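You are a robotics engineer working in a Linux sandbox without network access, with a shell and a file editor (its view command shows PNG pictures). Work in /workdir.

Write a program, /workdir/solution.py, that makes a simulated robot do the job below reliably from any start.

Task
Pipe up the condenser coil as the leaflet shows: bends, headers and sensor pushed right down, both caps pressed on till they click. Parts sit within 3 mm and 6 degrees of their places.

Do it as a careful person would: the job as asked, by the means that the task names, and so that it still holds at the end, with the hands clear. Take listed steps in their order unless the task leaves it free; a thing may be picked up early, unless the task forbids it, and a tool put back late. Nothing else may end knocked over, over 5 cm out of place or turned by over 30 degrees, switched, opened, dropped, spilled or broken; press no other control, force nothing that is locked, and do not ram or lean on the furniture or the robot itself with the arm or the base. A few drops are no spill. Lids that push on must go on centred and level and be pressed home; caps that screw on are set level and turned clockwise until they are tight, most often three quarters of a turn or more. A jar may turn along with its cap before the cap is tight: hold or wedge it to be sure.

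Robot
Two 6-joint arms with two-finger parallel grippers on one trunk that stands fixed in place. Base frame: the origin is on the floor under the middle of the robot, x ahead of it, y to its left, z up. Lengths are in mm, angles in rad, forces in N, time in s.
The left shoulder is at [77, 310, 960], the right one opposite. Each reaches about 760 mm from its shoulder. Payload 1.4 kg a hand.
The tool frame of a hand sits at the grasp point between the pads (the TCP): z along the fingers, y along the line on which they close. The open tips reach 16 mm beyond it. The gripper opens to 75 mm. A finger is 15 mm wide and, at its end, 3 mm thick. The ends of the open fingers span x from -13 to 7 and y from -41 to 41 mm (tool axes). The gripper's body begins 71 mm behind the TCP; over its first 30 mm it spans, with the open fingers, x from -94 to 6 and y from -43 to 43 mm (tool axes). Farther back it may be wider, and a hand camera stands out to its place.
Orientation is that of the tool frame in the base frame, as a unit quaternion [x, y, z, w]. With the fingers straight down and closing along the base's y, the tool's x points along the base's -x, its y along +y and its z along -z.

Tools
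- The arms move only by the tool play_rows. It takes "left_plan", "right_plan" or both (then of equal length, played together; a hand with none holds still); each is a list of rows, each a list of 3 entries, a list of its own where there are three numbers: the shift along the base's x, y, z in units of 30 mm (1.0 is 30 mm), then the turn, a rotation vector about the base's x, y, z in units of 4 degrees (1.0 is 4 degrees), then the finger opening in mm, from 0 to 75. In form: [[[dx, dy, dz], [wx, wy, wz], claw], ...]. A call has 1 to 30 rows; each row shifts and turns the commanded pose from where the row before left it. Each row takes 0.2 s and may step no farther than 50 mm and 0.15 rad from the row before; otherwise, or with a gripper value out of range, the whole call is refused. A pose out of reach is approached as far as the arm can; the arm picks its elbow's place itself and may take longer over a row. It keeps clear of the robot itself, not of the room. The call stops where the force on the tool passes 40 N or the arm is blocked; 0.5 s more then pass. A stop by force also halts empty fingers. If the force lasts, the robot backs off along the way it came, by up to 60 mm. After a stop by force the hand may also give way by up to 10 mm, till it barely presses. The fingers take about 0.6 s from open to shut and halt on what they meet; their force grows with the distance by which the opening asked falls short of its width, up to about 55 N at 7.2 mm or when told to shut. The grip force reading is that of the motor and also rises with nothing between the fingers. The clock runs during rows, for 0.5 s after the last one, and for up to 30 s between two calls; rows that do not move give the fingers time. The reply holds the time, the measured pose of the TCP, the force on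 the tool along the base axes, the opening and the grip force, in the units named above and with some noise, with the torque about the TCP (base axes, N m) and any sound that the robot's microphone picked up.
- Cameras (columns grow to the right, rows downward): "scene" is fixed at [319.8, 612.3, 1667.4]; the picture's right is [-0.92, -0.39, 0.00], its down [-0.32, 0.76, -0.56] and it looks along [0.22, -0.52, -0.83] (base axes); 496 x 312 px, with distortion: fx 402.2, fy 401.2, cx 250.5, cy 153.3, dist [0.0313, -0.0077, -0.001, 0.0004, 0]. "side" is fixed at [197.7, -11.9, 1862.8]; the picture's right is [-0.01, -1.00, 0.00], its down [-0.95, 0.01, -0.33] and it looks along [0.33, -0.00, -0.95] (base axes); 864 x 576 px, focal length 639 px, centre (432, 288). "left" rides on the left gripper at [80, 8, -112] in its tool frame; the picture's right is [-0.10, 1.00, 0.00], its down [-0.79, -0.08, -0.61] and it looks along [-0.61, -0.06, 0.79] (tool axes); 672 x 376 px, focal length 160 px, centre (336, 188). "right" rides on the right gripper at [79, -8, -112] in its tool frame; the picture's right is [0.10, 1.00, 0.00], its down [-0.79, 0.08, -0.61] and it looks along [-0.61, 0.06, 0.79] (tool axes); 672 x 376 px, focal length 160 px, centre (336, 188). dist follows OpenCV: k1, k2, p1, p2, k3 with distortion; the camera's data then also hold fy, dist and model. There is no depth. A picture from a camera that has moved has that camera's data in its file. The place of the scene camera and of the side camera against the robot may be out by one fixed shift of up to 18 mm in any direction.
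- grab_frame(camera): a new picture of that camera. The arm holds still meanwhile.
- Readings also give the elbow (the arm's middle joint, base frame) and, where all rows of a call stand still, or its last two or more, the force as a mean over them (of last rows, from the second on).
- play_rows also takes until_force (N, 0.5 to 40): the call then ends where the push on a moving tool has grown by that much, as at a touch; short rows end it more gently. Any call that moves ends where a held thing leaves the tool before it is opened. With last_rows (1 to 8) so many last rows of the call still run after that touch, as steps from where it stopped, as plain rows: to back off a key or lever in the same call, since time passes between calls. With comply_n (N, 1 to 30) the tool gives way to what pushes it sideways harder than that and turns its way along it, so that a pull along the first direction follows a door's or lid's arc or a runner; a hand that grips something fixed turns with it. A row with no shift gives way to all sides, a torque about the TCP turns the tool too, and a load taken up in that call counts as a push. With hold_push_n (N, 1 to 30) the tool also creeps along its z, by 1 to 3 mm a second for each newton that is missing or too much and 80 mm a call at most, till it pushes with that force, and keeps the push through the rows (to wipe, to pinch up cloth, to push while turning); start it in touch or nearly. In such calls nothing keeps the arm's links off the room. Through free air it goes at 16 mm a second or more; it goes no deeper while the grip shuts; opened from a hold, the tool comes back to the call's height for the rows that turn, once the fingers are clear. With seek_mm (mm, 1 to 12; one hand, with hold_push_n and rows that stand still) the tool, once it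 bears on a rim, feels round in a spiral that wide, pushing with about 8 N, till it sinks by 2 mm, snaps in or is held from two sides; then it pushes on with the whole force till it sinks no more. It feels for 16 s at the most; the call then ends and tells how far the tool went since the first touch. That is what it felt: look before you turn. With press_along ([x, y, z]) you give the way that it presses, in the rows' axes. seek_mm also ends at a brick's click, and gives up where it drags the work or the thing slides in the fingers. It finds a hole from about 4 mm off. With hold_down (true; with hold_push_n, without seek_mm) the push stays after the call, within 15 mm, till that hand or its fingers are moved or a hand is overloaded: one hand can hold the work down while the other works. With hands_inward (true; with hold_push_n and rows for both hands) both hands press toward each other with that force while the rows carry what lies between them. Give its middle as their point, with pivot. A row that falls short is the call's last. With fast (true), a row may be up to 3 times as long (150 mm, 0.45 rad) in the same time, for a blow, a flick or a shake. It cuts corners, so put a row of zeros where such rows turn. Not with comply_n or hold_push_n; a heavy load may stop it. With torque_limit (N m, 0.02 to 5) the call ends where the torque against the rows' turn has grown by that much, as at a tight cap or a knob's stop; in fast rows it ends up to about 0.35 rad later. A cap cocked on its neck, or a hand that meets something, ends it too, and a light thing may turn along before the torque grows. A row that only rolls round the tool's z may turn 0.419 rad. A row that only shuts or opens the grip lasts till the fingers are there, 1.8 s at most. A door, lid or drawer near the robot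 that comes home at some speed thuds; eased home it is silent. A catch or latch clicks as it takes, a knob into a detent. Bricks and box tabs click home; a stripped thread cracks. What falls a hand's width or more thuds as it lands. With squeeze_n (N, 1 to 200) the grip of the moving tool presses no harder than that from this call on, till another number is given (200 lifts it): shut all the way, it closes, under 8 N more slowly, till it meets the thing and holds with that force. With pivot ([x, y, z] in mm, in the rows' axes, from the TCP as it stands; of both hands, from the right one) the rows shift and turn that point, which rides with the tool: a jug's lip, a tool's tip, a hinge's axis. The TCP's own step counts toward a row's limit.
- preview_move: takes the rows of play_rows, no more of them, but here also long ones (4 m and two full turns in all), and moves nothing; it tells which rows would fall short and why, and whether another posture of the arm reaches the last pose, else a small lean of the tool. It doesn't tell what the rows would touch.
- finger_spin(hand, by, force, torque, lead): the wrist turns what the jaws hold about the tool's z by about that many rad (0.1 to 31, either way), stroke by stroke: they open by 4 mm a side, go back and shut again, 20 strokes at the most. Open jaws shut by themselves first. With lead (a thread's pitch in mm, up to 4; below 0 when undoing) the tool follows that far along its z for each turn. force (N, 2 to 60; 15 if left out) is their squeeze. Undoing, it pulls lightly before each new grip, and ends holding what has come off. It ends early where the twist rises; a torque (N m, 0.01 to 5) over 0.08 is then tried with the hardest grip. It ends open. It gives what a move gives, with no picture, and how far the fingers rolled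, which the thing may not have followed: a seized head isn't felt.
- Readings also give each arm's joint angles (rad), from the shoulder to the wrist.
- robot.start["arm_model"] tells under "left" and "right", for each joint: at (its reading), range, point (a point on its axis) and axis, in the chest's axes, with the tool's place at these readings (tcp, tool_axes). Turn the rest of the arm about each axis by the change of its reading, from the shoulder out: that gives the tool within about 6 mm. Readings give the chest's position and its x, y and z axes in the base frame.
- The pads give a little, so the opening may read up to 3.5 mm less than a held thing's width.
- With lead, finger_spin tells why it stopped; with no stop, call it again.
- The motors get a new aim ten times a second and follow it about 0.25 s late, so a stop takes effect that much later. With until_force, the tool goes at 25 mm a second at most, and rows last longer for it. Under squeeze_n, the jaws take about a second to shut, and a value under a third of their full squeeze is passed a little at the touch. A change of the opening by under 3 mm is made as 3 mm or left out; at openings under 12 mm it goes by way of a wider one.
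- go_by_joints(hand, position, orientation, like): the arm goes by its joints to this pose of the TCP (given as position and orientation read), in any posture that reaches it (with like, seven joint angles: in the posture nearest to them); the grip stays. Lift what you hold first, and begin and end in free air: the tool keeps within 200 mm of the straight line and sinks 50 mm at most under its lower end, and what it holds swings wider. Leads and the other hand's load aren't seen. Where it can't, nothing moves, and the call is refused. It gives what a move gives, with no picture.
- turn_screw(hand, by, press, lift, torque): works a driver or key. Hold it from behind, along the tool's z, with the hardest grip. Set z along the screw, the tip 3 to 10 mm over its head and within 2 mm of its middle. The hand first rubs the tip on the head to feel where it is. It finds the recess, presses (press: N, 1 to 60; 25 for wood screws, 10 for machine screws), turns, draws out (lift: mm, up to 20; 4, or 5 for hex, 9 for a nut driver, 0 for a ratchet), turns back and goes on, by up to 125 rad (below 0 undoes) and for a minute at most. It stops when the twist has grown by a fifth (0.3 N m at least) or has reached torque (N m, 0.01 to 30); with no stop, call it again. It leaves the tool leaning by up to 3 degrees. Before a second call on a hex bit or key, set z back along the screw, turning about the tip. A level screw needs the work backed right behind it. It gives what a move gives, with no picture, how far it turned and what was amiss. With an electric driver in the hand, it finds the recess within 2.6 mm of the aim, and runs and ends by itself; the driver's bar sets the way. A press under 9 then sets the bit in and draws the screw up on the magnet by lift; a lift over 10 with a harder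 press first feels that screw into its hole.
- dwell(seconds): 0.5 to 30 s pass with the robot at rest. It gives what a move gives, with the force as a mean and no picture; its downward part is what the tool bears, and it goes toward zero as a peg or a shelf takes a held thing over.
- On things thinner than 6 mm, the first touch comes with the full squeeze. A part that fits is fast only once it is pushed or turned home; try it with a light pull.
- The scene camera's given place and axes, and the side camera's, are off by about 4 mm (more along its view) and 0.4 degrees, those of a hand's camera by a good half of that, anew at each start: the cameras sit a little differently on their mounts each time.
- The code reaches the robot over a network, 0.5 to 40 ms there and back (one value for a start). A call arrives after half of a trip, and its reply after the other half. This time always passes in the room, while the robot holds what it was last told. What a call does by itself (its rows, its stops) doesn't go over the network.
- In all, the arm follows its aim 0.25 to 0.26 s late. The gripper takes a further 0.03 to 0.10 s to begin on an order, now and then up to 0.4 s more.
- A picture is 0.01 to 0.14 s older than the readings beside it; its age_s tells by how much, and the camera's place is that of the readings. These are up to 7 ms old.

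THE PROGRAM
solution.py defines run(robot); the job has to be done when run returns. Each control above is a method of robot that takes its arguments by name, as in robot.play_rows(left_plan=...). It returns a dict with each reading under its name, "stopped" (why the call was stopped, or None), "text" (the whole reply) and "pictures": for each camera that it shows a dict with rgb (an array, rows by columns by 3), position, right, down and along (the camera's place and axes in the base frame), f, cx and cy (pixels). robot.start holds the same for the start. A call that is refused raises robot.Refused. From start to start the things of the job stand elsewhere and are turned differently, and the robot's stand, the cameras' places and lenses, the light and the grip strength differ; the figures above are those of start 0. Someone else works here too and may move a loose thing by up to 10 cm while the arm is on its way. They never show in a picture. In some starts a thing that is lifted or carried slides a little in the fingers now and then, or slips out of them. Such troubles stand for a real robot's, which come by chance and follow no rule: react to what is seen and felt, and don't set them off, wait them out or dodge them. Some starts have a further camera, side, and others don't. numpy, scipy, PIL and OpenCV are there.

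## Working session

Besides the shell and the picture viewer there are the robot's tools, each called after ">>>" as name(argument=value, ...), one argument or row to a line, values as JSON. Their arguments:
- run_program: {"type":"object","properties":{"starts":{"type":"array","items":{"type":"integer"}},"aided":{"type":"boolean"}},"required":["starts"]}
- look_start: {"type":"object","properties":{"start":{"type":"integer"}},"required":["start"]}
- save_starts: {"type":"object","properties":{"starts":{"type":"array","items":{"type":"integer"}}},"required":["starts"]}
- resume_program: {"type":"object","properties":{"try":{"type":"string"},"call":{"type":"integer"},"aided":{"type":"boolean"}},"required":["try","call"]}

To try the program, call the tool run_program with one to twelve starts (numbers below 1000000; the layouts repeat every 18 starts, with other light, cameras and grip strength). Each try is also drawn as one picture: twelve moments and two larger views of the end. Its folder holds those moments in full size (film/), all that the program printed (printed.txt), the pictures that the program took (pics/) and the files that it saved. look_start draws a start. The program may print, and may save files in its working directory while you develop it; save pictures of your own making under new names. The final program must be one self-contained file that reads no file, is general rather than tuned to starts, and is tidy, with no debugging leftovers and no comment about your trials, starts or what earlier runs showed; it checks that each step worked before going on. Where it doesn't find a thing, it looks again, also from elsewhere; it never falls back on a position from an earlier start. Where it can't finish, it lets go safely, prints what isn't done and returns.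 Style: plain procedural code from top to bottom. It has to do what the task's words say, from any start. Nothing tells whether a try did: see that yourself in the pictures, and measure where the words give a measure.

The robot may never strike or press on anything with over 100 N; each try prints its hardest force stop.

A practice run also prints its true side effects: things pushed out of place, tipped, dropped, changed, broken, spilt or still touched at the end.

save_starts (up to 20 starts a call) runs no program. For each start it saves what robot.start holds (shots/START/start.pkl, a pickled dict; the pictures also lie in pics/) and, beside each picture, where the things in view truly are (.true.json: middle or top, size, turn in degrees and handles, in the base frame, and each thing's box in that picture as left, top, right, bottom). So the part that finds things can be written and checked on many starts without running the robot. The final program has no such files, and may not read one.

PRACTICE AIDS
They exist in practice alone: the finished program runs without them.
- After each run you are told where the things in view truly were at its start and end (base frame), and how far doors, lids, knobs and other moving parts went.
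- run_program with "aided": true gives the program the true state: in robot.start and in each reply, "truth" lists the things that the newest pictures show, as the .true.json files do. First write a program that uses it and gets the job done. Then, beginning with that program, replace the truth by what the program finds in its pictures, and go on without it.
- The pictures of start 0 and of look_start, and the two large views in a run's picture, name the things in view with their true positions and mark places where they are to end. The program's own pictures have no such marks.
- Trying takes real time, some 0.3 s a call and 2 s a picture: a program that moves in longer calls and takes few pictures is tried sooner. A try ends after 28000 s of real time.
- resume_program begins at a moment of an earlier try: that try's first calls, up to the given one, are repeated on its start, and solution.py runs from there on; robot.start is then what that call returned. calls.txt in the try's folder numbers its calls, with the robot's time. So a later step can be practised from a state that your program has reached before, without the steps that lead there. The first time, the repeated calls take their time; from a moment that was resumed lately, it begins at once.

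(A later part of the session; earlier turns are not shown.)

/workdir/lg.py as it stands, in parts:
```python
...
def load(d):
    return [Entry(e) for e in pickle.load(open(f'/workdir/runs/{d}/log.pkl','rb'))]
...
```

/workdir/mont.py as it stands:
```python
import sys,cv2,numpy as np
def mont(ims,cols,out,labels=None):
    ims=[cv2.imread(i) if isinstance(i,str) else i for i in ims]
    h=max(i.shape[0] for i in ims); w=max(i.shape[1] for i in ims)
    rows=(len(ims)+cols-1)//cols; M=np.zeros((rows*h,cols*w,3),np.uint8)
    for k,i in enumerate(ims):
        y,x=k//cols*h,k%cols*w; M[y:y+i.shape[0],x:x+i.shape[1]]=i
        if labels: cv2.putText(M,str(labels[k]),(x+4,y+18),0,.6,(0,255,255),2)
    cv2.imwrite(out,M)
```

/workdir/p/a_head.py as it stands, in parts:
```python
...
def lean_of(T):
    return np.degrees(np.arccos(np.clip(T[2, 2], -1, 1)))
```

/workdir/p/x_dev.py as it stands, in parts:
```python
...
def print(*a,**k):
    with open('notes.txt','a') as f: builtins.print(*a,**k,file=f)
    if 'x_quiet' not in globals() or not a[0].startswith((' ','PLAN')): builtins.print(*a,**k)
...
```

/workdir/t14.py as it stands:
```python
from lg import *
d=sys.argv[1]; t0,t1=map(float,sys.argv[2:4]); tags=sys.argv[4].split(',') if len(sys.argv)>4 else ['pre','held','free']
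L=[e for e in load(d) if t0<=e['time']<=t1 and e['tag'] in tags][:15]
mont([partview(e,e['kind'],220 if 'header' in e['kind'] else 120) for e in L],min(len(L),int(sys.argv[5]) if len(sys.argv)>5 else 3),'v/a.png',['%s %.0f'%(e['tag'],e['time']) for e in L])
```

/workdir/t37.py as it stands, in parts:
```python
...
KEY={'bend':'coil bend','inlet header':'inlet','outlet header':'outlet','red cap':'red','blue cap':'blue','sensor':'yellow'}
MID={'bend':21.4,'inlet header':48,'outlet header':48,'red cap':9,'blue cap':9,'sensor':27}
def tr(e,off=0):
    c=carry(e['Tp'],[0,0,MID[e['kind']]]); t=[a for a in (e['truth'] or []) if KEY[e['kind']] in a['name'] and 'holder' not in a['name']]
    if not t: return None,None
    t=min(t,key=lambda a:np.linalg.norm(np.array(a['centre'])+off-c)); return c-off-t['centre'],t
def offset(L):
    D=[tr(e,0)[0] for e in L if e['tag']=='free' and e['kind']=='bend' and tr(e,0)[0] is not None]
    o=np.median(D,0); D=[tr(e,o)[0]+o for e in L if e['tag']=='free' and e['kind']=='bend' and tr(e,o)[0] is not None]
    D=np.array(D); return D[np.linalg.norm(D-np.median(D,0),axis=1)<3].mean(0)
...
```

```bash
cd /workdir; cat > t41.py <<'EOF'
# true track of the held part: time, true centre, tilt, and error of the estimate
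from lg import *
from t37 import tr,offset,MID,KEY
d=sys.argv[1]; t0,t1=map(float,sys.argv[2:4]); L=load(d)
try: off=offset(L)
except Exception: off=np.zeros(3)
print('off',off)
for e in L:
    if t0<=e['time']<=t1 and e['tag'] in('held','free','pre','rake'):
        err,t=tr(e,off)
        if t is None: print(e['tag'],e['time'],'no truth'); continue
        print(e['tag'],e['kind'],e['time'],'true',t['centre'],'tilt',t['tilt'],'yaw',t['yaw'],'est-true',err,'est lean %.1f'%lean_of(e['Tp']))
EOF
python3 t41.py 027_start205 90 760; python3 t14.py 027_start205 95 500 held 4
```

```text
off [0. 0. 0.]
pre bend 92.1 true [483.0, 156.0, 766.0] tilt 0 yaw 5.0 est-true [10.56 -5.33  2.08] est lean 0.1
pre bend 98.6 true [483.0, 156.0, 766.0] tilt 0 yaw 5.0 est-true [10.57 -5.58  1.26] est lean 0.1
pre bend 104.3 true [483.0, 156.0, 766.0] tilt 0 yaw 5.0 est-true [ 9.91 -6.47  0.75] est lean 0.1
held bend 118.9 true [689.0, 138.0, 920.0] tilt 1 yaw 91.0 est-true [ 9.19 -9.37  0.28] est lean 0.8
held bend 124.4 true [685.0, 136.0, 885.0] tilt 1 yaw 91.0 est-true [ 9.08 -8.82  1.24] est lean 1.0
held bend 128.5 true [685.0, 136.0, 880.0] tilt 1 yaw 91.0 est-true [ 9.18 -8.93  0.98] est lean 0.2
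pre bend 291.2 true [487.0, 114.0, 766.0] tilt 0 yaw 5.0 est-true [10.52 -4.99  1.71] est lean 0.1
pre bend 297.9 true [487.0, 114.0, 766.0] tilt 0 yaw 5.0 est-true [10.52 -6.    0.89] est lean 0.2
pre bend 303.8 true [487.0, 114.0, 766.0] tilt 0 yaw 5.0 est-true [10.06 -6.84  0.26] est lean 0.2
held bend 317.5 true [691.0, 139.0, 920.0] tilt 1 yaw 90.0 est-true [ 9.02 -8.89  1.07] est lean 0.1
held bend 335.3 true [690.0, 136.0, 897.0] tilt 13 yaw 90.0 est-true [ 9.26 -9.18  0.84] est lean 1.3
held bend 348.0 true [689.0, 136.0, 886.0] tilt 34 yaw 90.0 est-true [ 9.86 -9.64  0.15] est lean 1.2
held bend 361.4 true [689.0, 136.0, 886.0] tilt 35 yaw 90.0 est-true [ 9.89 -9.76 -0.33] est lean 0.9
held bend 375.7 true [688.0, 136.0, 886.0] tilt 38 yaw 90.0 est-true [10.24 -9.99 -0.54] est lean 0.4
held bend 389.9 true [687.0, 136.0, 886.0] tilt 42 yaw 90.0 est-true [10.2  -9.84 -0.57] est lean 0.7
held bend 434.3 true [686.0, 137.0, 887.0] tilt 47 yaw 92.0 est-true [ 4.35 -8.88  1.45] est lean 2.1
held bend 452.2 true [689.0, 136.0, 884.0] tilt 52 yaw 91.0 est-true [ 4.06 -8.06  2.21] est lean 1.2
held bend 465.4 true [694.0, 137.0, 882.0] tilt 53 yaw 91.0 est-true [  4.   -10.97   1.36] est lean 1.1
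pre bend 617.5 true [490.0, 72.0, 766.0] tilt 0 yaw 5.0 est-true [ 9.88 -7.18  0.61] est lean 0.1
pre bend 624.2 true [490.0, 72.0, 766.0] tilt 0 yaw 5.0 est-true [ 9.65 -7.78  0.78] est lean 0.1
pre bend 629.9 true [490.0, 72.0, 766.0] tilt 0 yaw 5.0 est-true [10.27 -8.29  0.78] est lean 0.0
held bend 642.0 true [684.0, 141.0, 911.0] tilt 1 yaw 90.0 est-true [ 9.98 -9.45  1.02] est lean 0.6
held bend 659.6 true [691.0, 136.0, 901.0] tilt 2 yaw 91.0 est-true [ 9.85 -8.83  0.69] est lean 1.6
held bend 672.8 true [696.0, 142.0, 882.0] tilt 5 yaw 92.0 est-true [10.17 -9.53  0.53] est lean 2.3
held bend 685.2 true [695.0, 142.0, 883.0] tilt 7 yaw 92.0 est-true [10.59 -9.61  0.66] est lean 2.2
held bend 697.8 true [695.0, 141.0, 885.0] tilt 8 yaw 92.0 est-true [10.02 -9.11  0.16] est lean 2.3
held bend 710.3 true [682.0, 136.0, 892.0] tilt 44 yaw 91.0 est-true [13.62 -9.78 -1.71] est lean 0.9
held bend 743.3 true [642.0, 128.0, 882.0] tilt 53 yaw 90.0 est-true [14.97 -8.73  3.13] est lean 9.3
numpy/_core/fromnumeric.py:3860: RuntimeWarning: Mean of empty slice.
  return _methods._mean(a, axis=axis, dtype=dtype,
numpy/_core/_methods.py:144: RuntimeWarning: invalid value encountered in scalar divide
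  ret = ret.dtype.type(ret / rcount)
```

View /workdir/v/a.png

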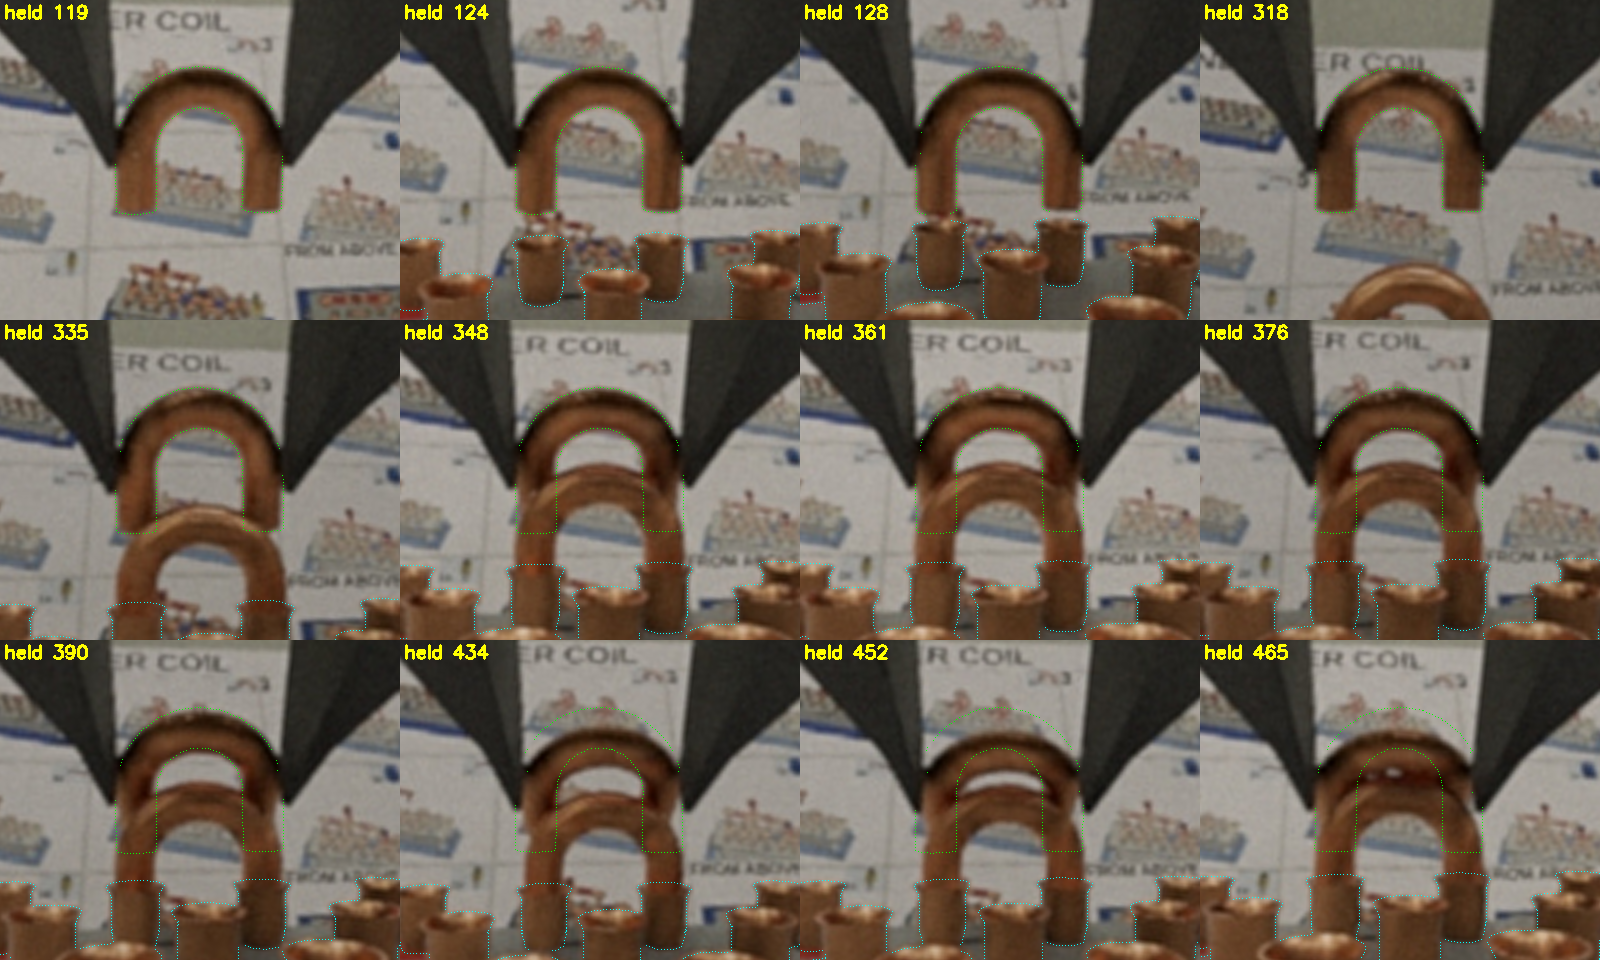

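```bash
cd /workdir/runs; for s in 206 207; do echo "=== $s"; grep -v "settle\|out of reach" 027_start$s/notes.txt | grep -B9 -A3 "^bend:\|^inlet" | cut -c1-150 | head -80; done; echo; grep -h "STOP" 02[5-7]*/notes.txt | cut -c1-120
```

```text
=== 206
    held True [-0.79  0.1  -0.32] 0.77 50 [ 0.4   0.07 -0.8  -0.17  0.54 -0.15] 49.2
    centred [-0.76 -0.23  1.47] [-0.45 -0.49] 0.9
    seen bend 1 True 0.78 39 [ 0.01 -0.03  0.65] [ 0.34 -0.99]
PLAN 535s  bend left 111 [478. -76. 747.] tilt 42 cant 0 12.7 margin [55. 31.] gap [6. 6.]
    found 0.87 186 [ 0.07 -4.06 -0.15 -0.05 -0.01 -0.32]
    found 0.92 195 [ 1.72  1.18 -3.03  0.15 -0.01  0.18] [21.38  2.15 23.67]
    found 0.85 167 [ 0.08 -0.61 -0.24 -0.06  0.01 -0.16] [-1.46 -1.93 -0.  ]
    grip 11.2 12.7
    STOP stopped in row 5 (left hand): the held thing left the tool; the commanded pose is now the measured one
bend: a move was stopped 567.2 []
    survey [] inl 0.54 0.80 0 out 0.56 0.85 0 ben 0.63 0.90 90 ben 0.58 0.82 0 ben 0.58 0.78 0 ben 0.54 0.83 0 red 0.89 0.90 0 blu 0.87 0.89 0 sen 0.8
PLAN 621s  bend left 112 [485.  49. 746.] tilt 48 cant 0 12.7 margin [65. 54.] gap [6. 6.]
    found 0.95 227 [-1.3  -2.62 -0.28 -0.06  0.03 -1.04]
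--
    survey [] inl 0.54 0.76 0 out 0.55 0.86 0 ben 0.64 0.92 90 red 0.89 0.92 0 blu 0.88 0.94 0 sen 0.81 0.85 0
    survey [] inl 0.54 0.77 0 out 0.55 0.88 0 ben 0.65 0.94 90 red 0.89 0.90 0 blu 0.88 0.96 0 sen 0.80 0.88 0
    survey [] inl 0.54 0.77 0 out 0.55 0.86 0 ben 0.64 0.95 90 red 0.89 0.93 0 blu 0.88 0.96 0 sen 0.80 0.84 0
PLAN 1255s  inlet header left 87 [767. 345. 746.] tilt 72 cant 0 15.8 margin [11. 29.] gap [ 2. 12.]
    found 0.9 332 [ 2.8   0.53 -5.65 -0.1  -0.77  0.51]
    found 0.37 299 [-0.88 -0.13  3.08 -0.4   0.38  0.11] [19.97 -0.28  6.56]
    found 0.44 353 [-2.47 -0.18 -1.55 -0.    0.29 -0.11] [1.52 0.03 2.43]
    grip 13.2 15.8
    STOP stopped in row 11 (left hand): the held thing left the tool; the commanded pose is now the measured one
inlet header: the part could not be lifted 1287.6 []
    survey [] inl 0.51 0.50 0 out 0.55 0.84 0 ben 0.64 0.93 90 red 0.89 0.90 0 blu 0.88 0.97 0 sen 0.80 0.85 0
PLAN 1343s  inlet header left 108 [776. 358. 746.] tilt 76 cant 0 15.8 margin [14. 24.] gap [ 4. 12.]
    found 0.46 312 [ 0.47 -0.49 -1.9   0.09 -0.04  0.19]
    found 0.29 228 [-1.77  0.16 -2.04  0.13 -0.09 -0.07] [24.86 -0.51  8.13]
inlet header: the part is not where it was 1376.1 []
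    survey [] inl 0.51 0.51 0 out 0.55 0.87 0 ben 0.64 0.93 90 red 0.89 0.89 0 blu 0.88 0.96 0 sen 0.80 0.85 0
PLAN 1432s  inlet header left 98 [775. 359. 746.] tilt 76 cant 0 15.8 margin [14. 24.] gap [ 4. 12.]
    found 0.65 406 [-0.36 -2.29 -2.05  0.01 -0.54  1.16]
    found 0.38 302 [-2.63 -0.17 -1.63  0.    0.25 -0.26] [25.25  0.49  9.04]
    found 0.31 232 [-0.58 -0.62 -1.99  0.02  0.05 -0.13] [ 2.45 -0.85  1.12]
    grip 0.0 15.8
inlet header: the grip missed 1465.5 []
    survey [] inl 0.41 0.59 0 out 0.55 0.86 0 ben 0.64 0.92 90 red 0.89 0.89 0 blu 0.88 0.96 0 sen 0.80 0.86 0
    survey [] inl 0.42 0.60 0 out 0.55 0.86 0 ben 0.64 0.93 90 red 0.89 0.91 0 blu 0.88 0.97 0 sen 0.80 0.83 0
    survey [] inl 0.41 0.59 0 out 0.56 0.85 0 ben 0.64 0.92 90 red 0.90 0.92 0 blu 0.88 0.97 0 sen 0.80 0.85 0
=== 207
    pushed [0.43 0.17 4.93] [-0.09  0.29]
    held True [-0.41  0.23  0.14] 0.81 140 [ 0.22 -0.39 -0.01  0.93  0.49  0.15] 49.2
    pushed [ 0.73 -0.    3.39] [-0.49  0.22]
    seen bend 1 True 0.99 173 [-0.06 -0.09  1.03] [-0.64  0.97]
PLAN 164s  bend left 86 [487. 177. 747.] tilt 56 cant 0 50.8 margin [20. 29.] gap [4. 4.]
    found 0.89 162 [ 2.29  5.41 -1.    0.    0.03  0.12]
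    found 0.93 103 [-1.   -0.95 -0.53  0.01  0.01 -0.12] [20.73 -1.54 15.83]
    found 0.73 8 [ 0.16 -0.02  0.02 -0.   -0.    0.  ] [0.35 0.12 0.78]
    grip 0.0 50.8
bend: the grip missed 197.7 []
    survey [] inl 0.63 0.87 0 out 0.55 0.78 0 ben 0.68 0.92 0 ben 0.63 0.79 0 ben 0.62 0.78 0 ben 0.62 0.77 0 ben 0.60 0.72 0 ben 0.60 0.85 0 ben 0.59
PLAN 269s  bend left 80 [486. 167. 745.] tilt 51 cant 0 50.8 margin [14. 14.] gap [2. 4.]
    found 0.87 118 [-1.44 -5.51  1.98 -0.02 -0.01  0.11]
    found 0.67 81 [-0.11  0.4  -1.02 -0.04 -0.06  0.  ] [19.8   1.57 16.93]
    found 0.81 77 [ 0.04  0.55 -1.21 -0.04 -0.01 -0.07] [ 0.11 -0.72  1.3 ]
    grip 48.8 50.8
    STOP stopped in row 16 (left hand): the held thing left the tool; the commanded pose is now the measured one
bend: a move was stopped 340.8 []
    survey [] inl 0.63 0.86 0 out 0.55 0.77 0 ben 0.69 0.94 0 ben 0.64 0.78 0 ben 0.61 0.77 0 ben 0.61 0.80 0 ben 0.61 0.96 89 ben 0.60 0.78 0 ben 0.5
PLAN 405s  bend left 80 [484.  91. 747.] tilt 52 cant 0 50.8 margin [37. 14.] gap [4. 4.]
    found 0.89 85 [ 1.57  1.95 -0.95  0.   -0.02 -0.01]

    STOP stopped in row 12 (right hand): the held thing left the tool; the commanded pose is now the measured one
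    STOP stopped in row 4 (right hand): the force on the tool passed its limit at 172 N (the readings are from after th
    STOP stopped in row 4 (right hand): the force on the tool passed its limit at 66 N (the readings are from after the
    STOP stopped in row 25 (right hand): the force on the tool passed its limit at 40 N (the readings are from after th
    STOP stopped in row 6 (right hand): the force on the tool passed its limit at 40 N (the readings are from after the
    STOP stopped in row 4 (right hand): the force on the tool passed its limit at 136 N (the readings are from after th
    STOP stopped in row 16 (right hand): the force on the tool passed its limit at 44 N (the readings are from after th
    STOP stopped in row 4 (right hand): the force on the tool passed its limit at 62 N (the readings are from after the
    STOP stopped in row 5 (right hand): the force on the tool passed its limit at 69 N (the readings are from after the
    STOP stopped in row 2 (right hand): the force on the tool passed its limit at 44 N (the readings are from after the
    STOP stopped in row 12 (left hand): the held thing left the tool; the commanded pose is now the measured one
    STOP stopped in row 3 (left hand): the force on the tool passed its limit at 40 N (the readings are from after the 
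    STOP stopped in row 5 (left hand): the force on the tool passed its limit at 40 N (the readings are from after the 
    STOP stopped in row 22 (left hand): the held thing left the tool; the commanded pose is now the measured one
    STOP stopped in row 1 (left hand): the held thing left the tool; the commanded pose is now the measured one
    STOP stopped in row 5 (left hand): the held thing left the tool; the commanded pose is now the measured one
    STOP stopped in row 11 (left hand): the held thing left the tool; the commanded pose is now the measured one
    STOP stopped in row 16 (left hand): the held thing left the tool; the commanded pose is now the measured one
    STOP stopped in row 10 (left hand): the held thing left the tool; the commanded pose is now the measured one
```

```bash
cd /workdir/runs; grep -v settle 027_start209/notes.txt | awk '/PLAN.*blue cap/{f=1} f' | cut -c1-150 | grep -v "held True\|hover" | head -90; grep -v settle 027_start204/notes.txt | grep -B8 -A4 "^inlet" | cut -c1-170
```

```text
PLAN 1134s  blue cap right 102 [ 726. -302.  740.] tilt 52 cant 0 18 margin [48. 25.] gap [4. 8.]
    found 0.98 48 [-1.1  -0.12  0.12  0.   -0.    0.  ]
    found 0.96 22 [ 0.73  0.06 -0.73  0.   -0.01  0.  ] [20.43  0.04 17.59]
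    found 1.0 39 [ 0.86  1.61 -0.95  0.    0.04  0.  ] [2.49 1.37 2.38]
    found 0.38 15 [ 0.22 -1.15  0.31  0.01 -0.01 -0.  ] [ 0.74 -0.51 -0.31]
    grip 15.0 18
    slid 0.19 13 False [-0.11  0.1   1.46] [-0.01 -0.04  0.01]
    slid 0.19 13 False [-0.4   0.4   1.52] [1.23 0.4  0.13]
    aim [-1.   -0.66]
    slid 0.24 19 False [ -0.1   -0.04 -11.29] [-0.55  0.91  0.  ]
    slid 0.35 28 False [ -1.32  -1.4  -11.19] [-2.37  3.93  0.02]
    slid 0.18 15 False [ -0.04  -0.05 -12.02] [-0.26 -0.13  0.  ]
    slid 0.18 15 False [ -0.38  -0.84 -11.83] [-1.36  0.61  0.03]
    sunk [ 0.56 -1.36 15.43] [-0.66 -0.3 ]
    sunk [ 3.01  0.09 14.94] [-1.62 -1.09]
    wiggled [ -3.56 -16.88  -6.3 ] [2.77 2.54]
    held False [0. 0. 0.] 0.16 12 [ 0.07  0.21  1.12 -0.4   0.53  0.01] 15.0
    slid 0.19 14 False [-0.09  0.05  1.49] [ 0.01 -0.03  0.01]
    slid 0.19 13 False [-0.49  0.25  1.57] [1.22 0.43 0.12]
    aim [0.13 0.99]
    held False [0. 0. 0.] 0.16 12 [ 0.12  0.15  1.21 -0.28  0.64  0.01] 15.0
    slid 0.23 17 False [ -0.17   0.05 -11.9 ] [ 0.13 -0.3   0.01]
    slid 0.18 14 False [ -0.48  -0.01 -11.9 ] [ 0.68 -0.56  0.11]
    slid 0.17 12 False [ 0.   -0.02 -0.74] [0.19 0.08 0.  ]
    slid 0.17 12 False [-0.43  0.12 -0.72] [1.06 0.73 0.03]
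    held False [0. 0. 0.] 0.12 8 [ 0.03  0.19  0.8  -0.24  0.42  0.01] 15.0
    slid 0.26 20 False [ -0.55   0.29 -11.6 ] [-0.5  -0.01  0.02]
    slid 0.28 21 False [ -1.14  -0.3  -11.51] [0.08 1.28 0.19]
    sunk [ 1.53  1.88 21.59] [-0.99 -0.52]
    sunk [ 4.18  4.92 14.64] [-1.9  -1.06]
    wiggled [ -2.28 -15.22  -0.15] [2.24 2.12]
    slid 0.19 15 False [  0.08  -0.14 -11.59] [-0.06  0.37 -0.01]
    slid 0.27 21 False [ 0.1   0.18 -9.95] [ 1.32 -1.77 -0.04]
    centred [ 2.65 -5.21  4.41] [-0.49  0.55] 5.84
    slid 0.2 16 False [ -0.07  -0.05 -11.6 ] [-0.28  0.27  0.  ]
    slid 0.22 17 False [ -1.84  -0.71 -11.1 ] [-0.15  3.71  0.17]
    aim [-2.05 -2.35]
    slid 0.24 17 False [ 0.06 -0.05  1.87] [0.42 0.1  0.  ]
    slid 0.28 18 False [-0.44  0.42  1.94] [2.17 0.5  0.05]
    slid 0.16 11 False [-0.   -0.01  1.67] [0.12 0.04 0.  ]
    slid 0.21 16 False [ -2.58  -0.29 -11.02] [0.82 3.72 0.25]
    sunk [ 0.67 -2.06  9.08] [-0.43 -0.22]
    sunk [ 1.39 -4.18  3.3 ] [-0.6   0.04]
    slid 0.32 25 False [ -0.05  -0.04 -11.5 ] [-0.13  0.54 -0.  ]
    slid 0.32 25 False [ -0.49  -0.86 -11.34] [-0.94  1.89  0.  ]
    centred [ 3.17 -6.63  0.84] [-0.54  0.77] 7.34
    held False [0. 0. 0.] 0.12 9 [ 0.13  0.13  1.21 -0.31  0.65  0.  ] 15.0
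    slid 0.2 13 False [ -0.12  -0.03 -11.51] [-0.21  0.36  0.01]
    slid 0.22 16 False [ -2.01  -0.94 -10.86] [-0.12  4.47  0.1 ]
    aim [-0.96 -0.68]
    slid 0.19 13 False [-0.02  0.    1.71] [0.14 0.05 0.  ]
    slid 0.25 20 False [-0.35  0.18 -9.11] [ 0.86 -1.28  0.1 ]
    slid 0.19 13 False [ 0.01 -0.01  1.7 ] [0.11 0.05 0.01]
    slid 0.21 17 False [ -1.79   0.17 -11.37] [1.21 2.16 0.17]
    sunk [ 0.46 -2.12  8.  ] [-0.11  0.13]
    sunk [ 2.25 -2.66  7.07] [-0.85 -0.34]
    slid 0.21 14 False [-0.11  0.06  1.73] [ 0.05 -0.02  0.01]
    slid 0.21 14 False [-0.17  0.16  1.71] [0.69 0.09 0.03]
    centred [ 2.04 -2.91  9.1 ] [-0.74 -0.08] 3.56
    slid 0.2 13 False [-0.14  0.09  1.59] [-0.07 -0.07  0.01]
    slid 0.22 15 False [-0.7   0.34  1.63] [1.39 0.41 0.15]
    pushed [ 4.31 -2.65  8.29] [-1.35 -0.36]
    slid 0.23 14 False [ -0.24   0.09 -11.48] [-0.24  0.06  0.01]
    slid 0.22 14 False [ -0.88  -0.51 -11.28] [-0.22  1.58  0.05]
    pushed [ 0.09 -6.48 -2.56] [0.4  0.72]
    slid 0.25 19 False [ -0.23   0.05 -11.59] [-0.2   0.41  0.01]
    slid 0.27 20 False [ -0.94  -0.74 -11.36] [-0.68  2.29  0.04]
    aim [0.96 2.25]
    held False [0. 0. 0.] 0.14 9 [ 0.17  0.07  1.23 -0.31  0.68  0.  ] 15.0
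    slid 0.16 11 False [ 0.06 -0.04  1.66] [0.15 0.06 0.  ]
    slid 0.18 12 False [-0.07  0.06  1.69] [0.54 0.18 0.01]
    slid 0.23 18 False [ -0.92   0.57 -11.67] [-0.77 -0.25  0.03]
    slid 0.24 18 False [ -1.93   0.36 -11.44] [1.39 2.01 0.16]
    held False [0. 0. 0.] 0.0 0 [ 0.02  0.03  0.3  -0.06  0.2   0.  ] 15.0
    slid 0.34 20 False [ -0.07  -0.03 -11.6 ] [0.04 0.16 0.  ]
    slid 0.23 13 False [ -0.62  -0.57 -10.41] [-0.78  1.61  0.08]
    slid 0.22 18 False [  0.4   -0.38 -11.7 ] [ 0.32  0.27 -0.01]
    slid 0.19 15 False [  0.01  -1.22 -11.43] [-1.45  0.98 -0.04]
    held False [0. 0. 0.] 0.15 10 [ 0.21 -0.01  1.22 -0.29  0.68 -0.  ] 15.0
    slid 0.28 20 False [  0.18  -0.23 -11.76] [-0.28  0.09 -0.  ]
    slid 0.26 19 False [ -0.32  -1.11 -11.5 ] [-1.59  1.37  0.04]
    sunk [ 3.12  2.37 13.73] [-0.72 -0.44]
    sunk [ 1.61  4.29 13.1 ] [-0.92 -0.74]
    wiggled [ -3.65 -16.02  -2.51] [2.34 2.23]
    slid 0.19 13 False [  0.01  -0.08 -11.74] [-0.12  0.02 -0.  ]
    slid 0.17 11 False [ 0.16 -0.06  1.56] [-0.39 -0.35  0.  ]
    centred [ 3.1  -2.41  9.86] [-1.17 -0.07] 3.93
    slid 0.17 12 False [ -0.04  -0.04 -11.79] [-0.12 -0.15  0.  ]
    slid 0.17 12 False [ -0.02  -0.46 -11.74] [-0.56 -0.07 -0.01]
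    pushed [ 3.36 -2.54  9.19] [-1.17 -0.19]
    held False [0. 0. 0.] 0.58 393 [-4.12 -3.96  0.66 -1.94  0.82  0.36] 14.7
    slid 0.58 385 False [ 1.27  0.08 -0.06] [-0.61  0.92  0.61]
    hover [-0.81 -0.29  2.24] [-0.07  0.13] 1.24
    sunk [ 1.81 -1.31 13.77] [-1.11  0.59]
    sunk [ 1.7  -5.14 13.13] [-1.89  1.28]
    STOP stopped in row 3 (left hand): the force on the tool passed its limit at 40 N (the readings are from after the 
    wiggled [-0.12 -0.79 13.72] [-1.65  1.41]
    STOP stopped in row 5 (left hand): the force on the tool passed its limit at 40 N (the readings are from after the 
inlet header: the part could not be lifted 933.3 []
    held True [ 0.   -0.26  0.15] 0.69 445 [-2.18 -2.65  1.11 -1.64  2.33  3.73] 14.7
    slid 0.67 434 False [ 2.06 -0.79  0.75] [-1.53  2.36  3.86]
    held False [0. 0. 0.] 0.7 467 [-2.66 -2.7   1.1  -1.32  2.04  3.65] 14.7
    slid 0.67 454 False [ 1.91 -1.08  0.87] [-1.32  2.04  3.78]
```

```bash
cd /workdir; python3 t41.py 027_start209 1130 1260 | cut -c1-140; python3 t14.py 027_start209 1130 1260 pre,held 4
```

```text
off [10.27 -0.27  1.26]
free inlet header 1134.2 true [688.0, 167.0, 889.0] tilt 0 yaw -90.0 est-true [ 0.61 -0.61 -0.75] est lean 0.4
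pre blue cap 1142.9 true [718.0, -301.0, 749.0] tilt 0 yaw -24.0 est-true [-3.39 -0.85 -0.9 ] est lean 0.0
pre blue cap 1153.6 true [718.0, -301.0, 749.0] tilt 0 yaw -24.0 est-true [-2.66 -0.79 -1.64] est lean 0.0
pre blue cap 1159.2 true [718.0, -301.0, 749.0] tilt 0 yaw -24.0 est-true [-1.8   0.83 -2.59] est lean 0.1
pre blue cap 1163.3 true [756.0, -284.0, 749.0] tilt 0 yaw -85.0 est-true [-39.58 -17.32  -2.28] est lean 0.1
held blue cap 1174.6 true [756.0, -284.0, 749.0] tilt 0 yaw -85.0 est-true [-131.61  332.1   217.9 ] est lean 1.7
held blue cap 1181.2 true [756.0, -284.0, 749.0] tilt 0 yaw -85.0 est-true [-135.3   335.87  210.18] est lean 0.4
held blue cap 1194.7 true [756.0, -284.0, 749.0] tilt 0 yaw -85.0 est-true [-134.73  336.84  202.84] est lean 0.2
held blue cap 1218.5 true [756.0, -284.0, 749.0] tilt 0 yaw -85.0 est-true [-143.41  334.57  231.52] est lean 0.1
held blue cap 1224.8 true [756.0, -284.0, 749.0] tilt 0 yaw -85.0 est-true [-132.82  337.08  213.8 ] est lean 0.3
held blue cap 1234.4 true [756.0, -284.0, 749.0] tilt 0 yaw -85.0 est-true [-135.28  335.3   197.51] est lean 0.7
held blue cap 1247.7 true [756.0, -284.0, 749.0] tilt 0 yaw -85.0 est-true [-133.87  338.94  197.58] est lean 1.2
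```

View /workdir/v/a.png

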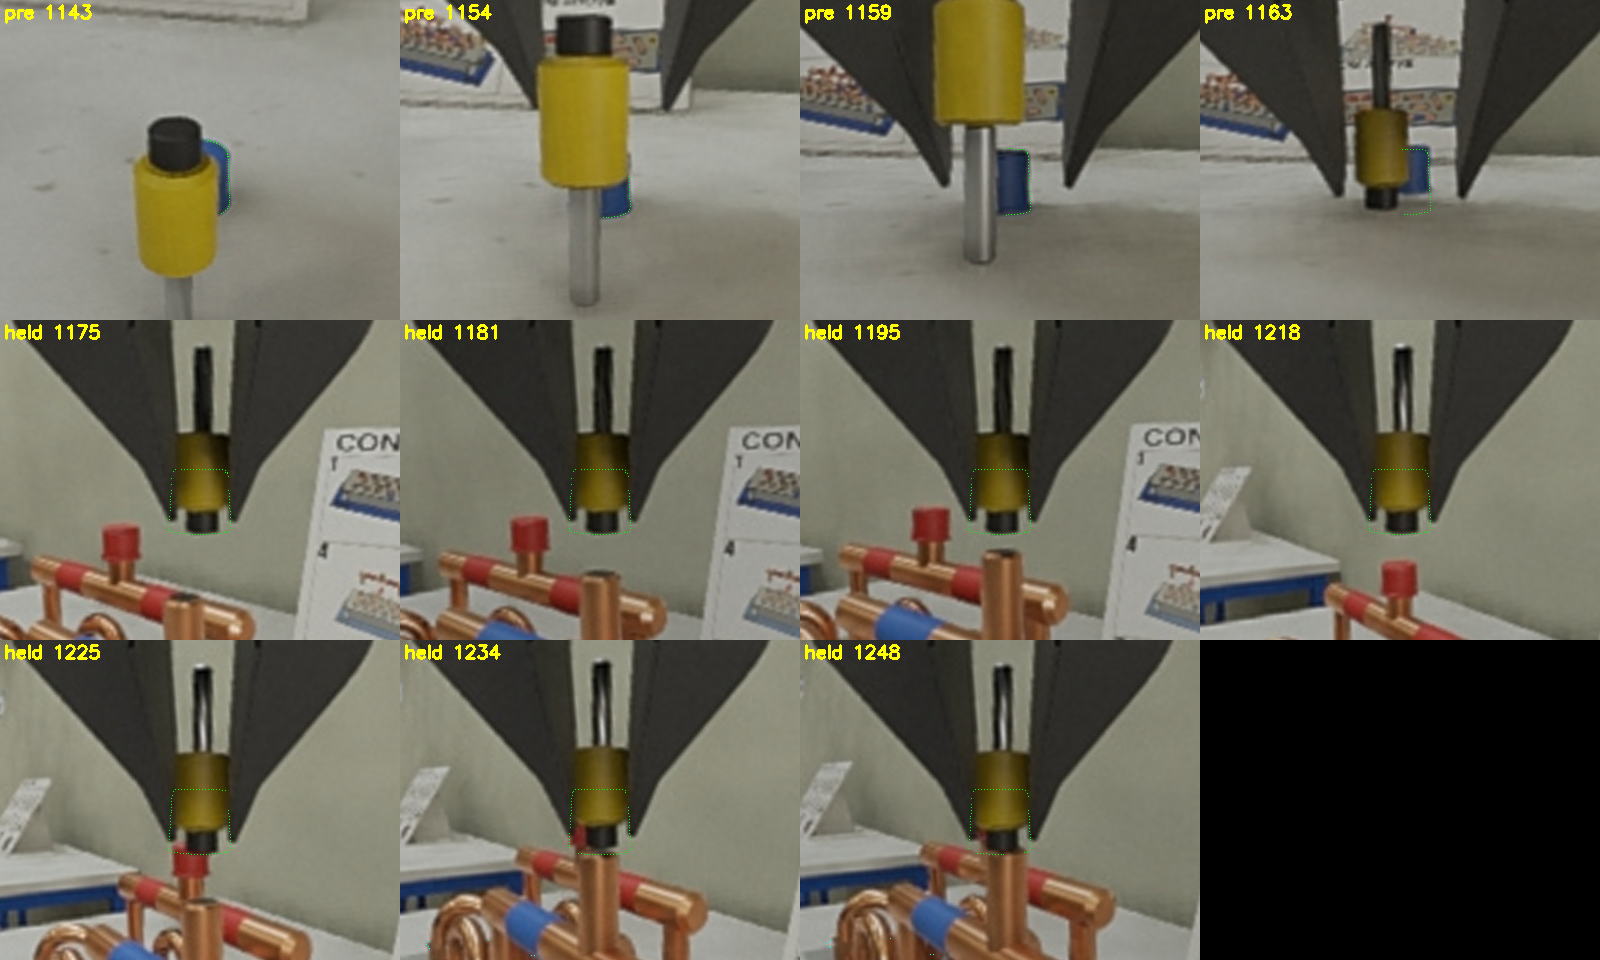

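```bash
cd /workdir; python3 t41.py 027_start206 1250 1470 | cut -c1-140; python3 t41.py 027_start204 780 960 | cut -c1-140; grep -v settle runs/027_start204/notes.txt | awk '/PLAN.*inlet/{f=1} f' | head -42 | cut -c1-160; python3 t14.py 027_start206 1250 1470 pre,held 4; cp v/a.png v/b.png;  python3 t14.py 027_start204 780 960 pre,held 4
```

```text
off [-5.89  3.12  1.18]
pre inlet header 1272.0 true [774.0, 341.0, 793.0] tilt 0 yaw -15.0 est-true [-3.34  1.19 -5.51] est lean 0.9
pre inlet header 1278.5 true [774.0, 341.0, 793.0] tilt 0 yaw -15.0 est-true [-2.81  0.83 -2.44] est lean 0.8
pre inlet header 1283.7 true [774.0, 341.0, 793.0] tilt 0 yaw -15.0 est-true [-0.61  0.48 -4.  ] est lean 0.7
pre inlet header 1361.3 true [781.0, 353.0, 793.0] tilt 17 yaw -12.0 est-true [-0.04  3.26 -2.07] est lean 0.6
pre inlet header 1376.1 true [781.0, 353.0, 793.0] tilt 17 yaw -12.0 est-true [ 1.77  2.81 -4.1 ] est lean 0.6
pre inlet header 1450.8 true [781.0, 353.0, 793.0] tilt 17 yaw -12.0 est-true [ 1.26  4.95 -2.61] est lean 0.5
pre inlet header 1457.3 true [781.0, 353.0, 793.0] tilt 17 yaw -12.0 est-true [ 3.66  4.67 -4.25] est lean 0.4
pre inlet header 1463.1 true [781.0, 352.0, 793.0] tilt 17 yaw -12.0 est-true [ 4.29  6.18 -6.25] est lean 0.4
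off [-8.22  4.38  1.04]
pre bend 783.8 true [488.0, 72.0, 766.0] tilt 0 yaw 1.0 est-true [-0.81 -0.81  0.21] est lean 0.1
pre bend 790.5 true [488.0, 72.0, 766.0] tilt 0 yaw 1.0 est-true [ 0.43 -0.46 -1.44] est lean 0.0
pre bend 800.1 true [488.0, 72.0, 766.0] tilt 0 yaw 1.0 est-true [ 0.42 -0.73 -1.12] est lean 0.0
held bend 811.9 true [671.0, -135.0, 922.0] tilt 1 yaw 29.0 est-true [ 1.47  1.28 -1.08] est lean 1.1
held bend 817.2 true [667.0, -133.0, 887.0] tilt 1 yaw 29.0 est-true [ 1.48  0.4  -0.13] est lean 0.9
held bend 829.5 true [668.0, -135.0, 878.0] tilt 1 yaw 29.0 est-true [ 2.09  0.3  -0.36] est lean 0.3
held bend 843.9 true [672.0, -133.0, 862.0] tilt 0 yaw 29.0 est-true [ 1.43  0.21 -0.04] est lean 0.2
free bend 851.8 true [672.0, -133.0, 862.0] tilt 0 yaw 29.0 est-true [ 0.76 -0.24 -0.78] est lean 0.5
pre inlet header 860.6 true [752.0, 279.0, 793.0] tilt 0 yaw -6.0 est-true [-5.94  2.2  -0.06] est lean 0.6
pre inlet header 870.5 true [752.0, 279.0, 793.0] tilt 0 yaw -6.0 est-true [-4.16  1.05 -1.56] est lean 0.2
pre inlet header 876.1 true [752.0, 279.0, 793.0] tilt 0 yaw -6.0 est-true [-3.95  2.52 -2.36] est lean 0.1
held inlet header 891.8 true [673.0, 75.0, 935.0] tilt 1 yaw -90.0 est-true [ 3.91 -0.23 -0.35] est lean 0.5
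held inlet header 901.5 true [677.0, 68.0, 908.0] tilt 2 yaw -90.0 est-true [ 8.14 -2.18  2.71] est lean 0.3
held inlet header 914.5 true [676.0, 69.0, 903.0] tilt 2 yaw -90.0 est-true [ 9.38 -1.68  6.69] est lean 0.1
held inlet header 945.4 true [410.0, 180.0, 837.0] tilt 1 yaw -87.0 est-true [-2.45  0.65 -0.51] est lean 0.4
held inlet header 956.5 true [410.0, 175.0, 799.0] tilt 0 yaw -91.0 est-true [-1.72  0.07 -0.51] est lean 0.6
PLAN 852s  inlet header left 101 [742. 284. 746.] tilt 72 cant 0 15.8 margin [57. 14.] gap [ 4. 12.]
    found 0.93 383 [ 4.5  -0.94 -0.3   0.13 -0.6   0.52]
    found 0.79 496 [-2.21  0.96 -1.49 -0.03  0.39 -0.2 ] [23.22 -1.73 10.2 ]
    found 0.74 489 [-0.15 -1.56 -0.79 -0.09  0.08 -0.01] [0.58 0.57 2.02]
    grip 14.7 15.8
    lack 89.0
    held False [0. 0. 0.] 0.73 499 [-1.42 -2.19  0.27 -0.72  0.36  0.29] 14.7
    aim [-1.2   0.55]
    held False [0. 0. 0.] 0.61 410 [-3.63 -3.74  0.66 -1.78  0.57  0.15] 14.7
    slid 0.62 409 False [ 1.09  0.11 -0.09] [-0.34  0.42  0.23]
    hover [-1.11 -1.44  3.26] [ 0.01 -0.29] 2.0
    held False [0. 0. 0.] 0.58 393 [-4.12 -3.96  0.66 -1.94  0.82  0.36] 14.7
    slid 0.58 385 False [ 1.27  0.08 -0.06] [-0.61  0.92  0.61]
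    hover [-0.81 -0.29  2.24] [-0.07  0.13] 1.24
    sunk [ 1.81 -1.31 13.77] [-1.11  0.59]
    sunk [ 1.7  -5.14 13.13] [-1.89  1.28]
    STOP stopped in row 3 (left hand): the force on the tool passed its limit at 40 N (the readings are from after the 
    wiggled [-0.12 -0.79 13.72] [-1.65  1.41]
    STOP stopped in row 5 (left hand): the force on the tool passed its limit at 40 N (the readings are from after the 
inlet header: the part could not be lifted 933.3 []
    held True [ 0.   -0.26  0.15] 0.69 445 [-2.18 -2.65  1.11 -1.64  2.33  3.73] 14.7
    slid 0.67 434 False [ 2.06 -0.79  0.75] [-1.53  2.36  3.86]
    held False [0. 0. 0.] 0.7 467 [-2.66 -2.7   1.1  -1.32  2.04  3.65] 14.7
    slid 0.67 454 False [ 1.91 -1.08  0.87] [-1.32  2.04  3.78]
    stood [-4.01  0.43 -0.66] [ 0.86 -0.09]
    survey [] inl 0.57 0.65 0 out 0.61 0.90 0 red 0.82 0.75 0 blu 0.89 0.96 0 sen 0.84 0.90 0
PLAN 1022s  inlet header left 128 [395. 178. 741.] tilt 52 cant 0 15.8 margin [55. 26.] gap [ 4. 12.]
    found 0.86 681 [-0.58 -0.53  2.45  0.13 -0.29  0.12]
    found 0.91 766 [ 0.18  0.61 -1.6   0.16 -0.13  0.11] [19.77  0.92 15.8 ]
    found 0.92 756 [-0.06  0.18 -0.7   0.04  0.05  0.02] [ 1.23 -0.6   0.12]
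    grip 15.0 15.8
    held True [ 2.29 -0.91 -0.35] 0.91 725 [ 0.9   0.82 -0.25  0.74 -0.16  0.03] 15.0
    aim [-1.69  0.65]
    held True [ 1.13 -0.93  0.36] 0.9 741 [ 0.83  0.88 -0.24  0.86 -0.13 -0.09] 15.0
    hover [ 0.59  1.02 13.83] [-0.45  0.06] 1.24
    held True [1.42 0.68 0.48] 0.9 690 [ 0.87  0.92 -0.25  0.98 -0.16 -0.05] 15.0
    hover [-0.8   1.26 -1.47] [ 0.28 -0.25] 1.57
    sunk [-0.75  0.93 10.35] [-0.32  0.14]
    sunk [-0.38  1.25  1.34] [-0.25  0.34]
    held True [0.65 0.25 0.24] 0.88 597 [ 1.22  1.34 -0.23  1.25 -0.39  0.11] 15.0
    centred [-0.28 -0.06  0.65] [ 0.04 -0.05] 0.53
    seen inlet header 1 True 0.89 693 [-0.24  0.27  0.15] [ 0.55 -0.04]
```

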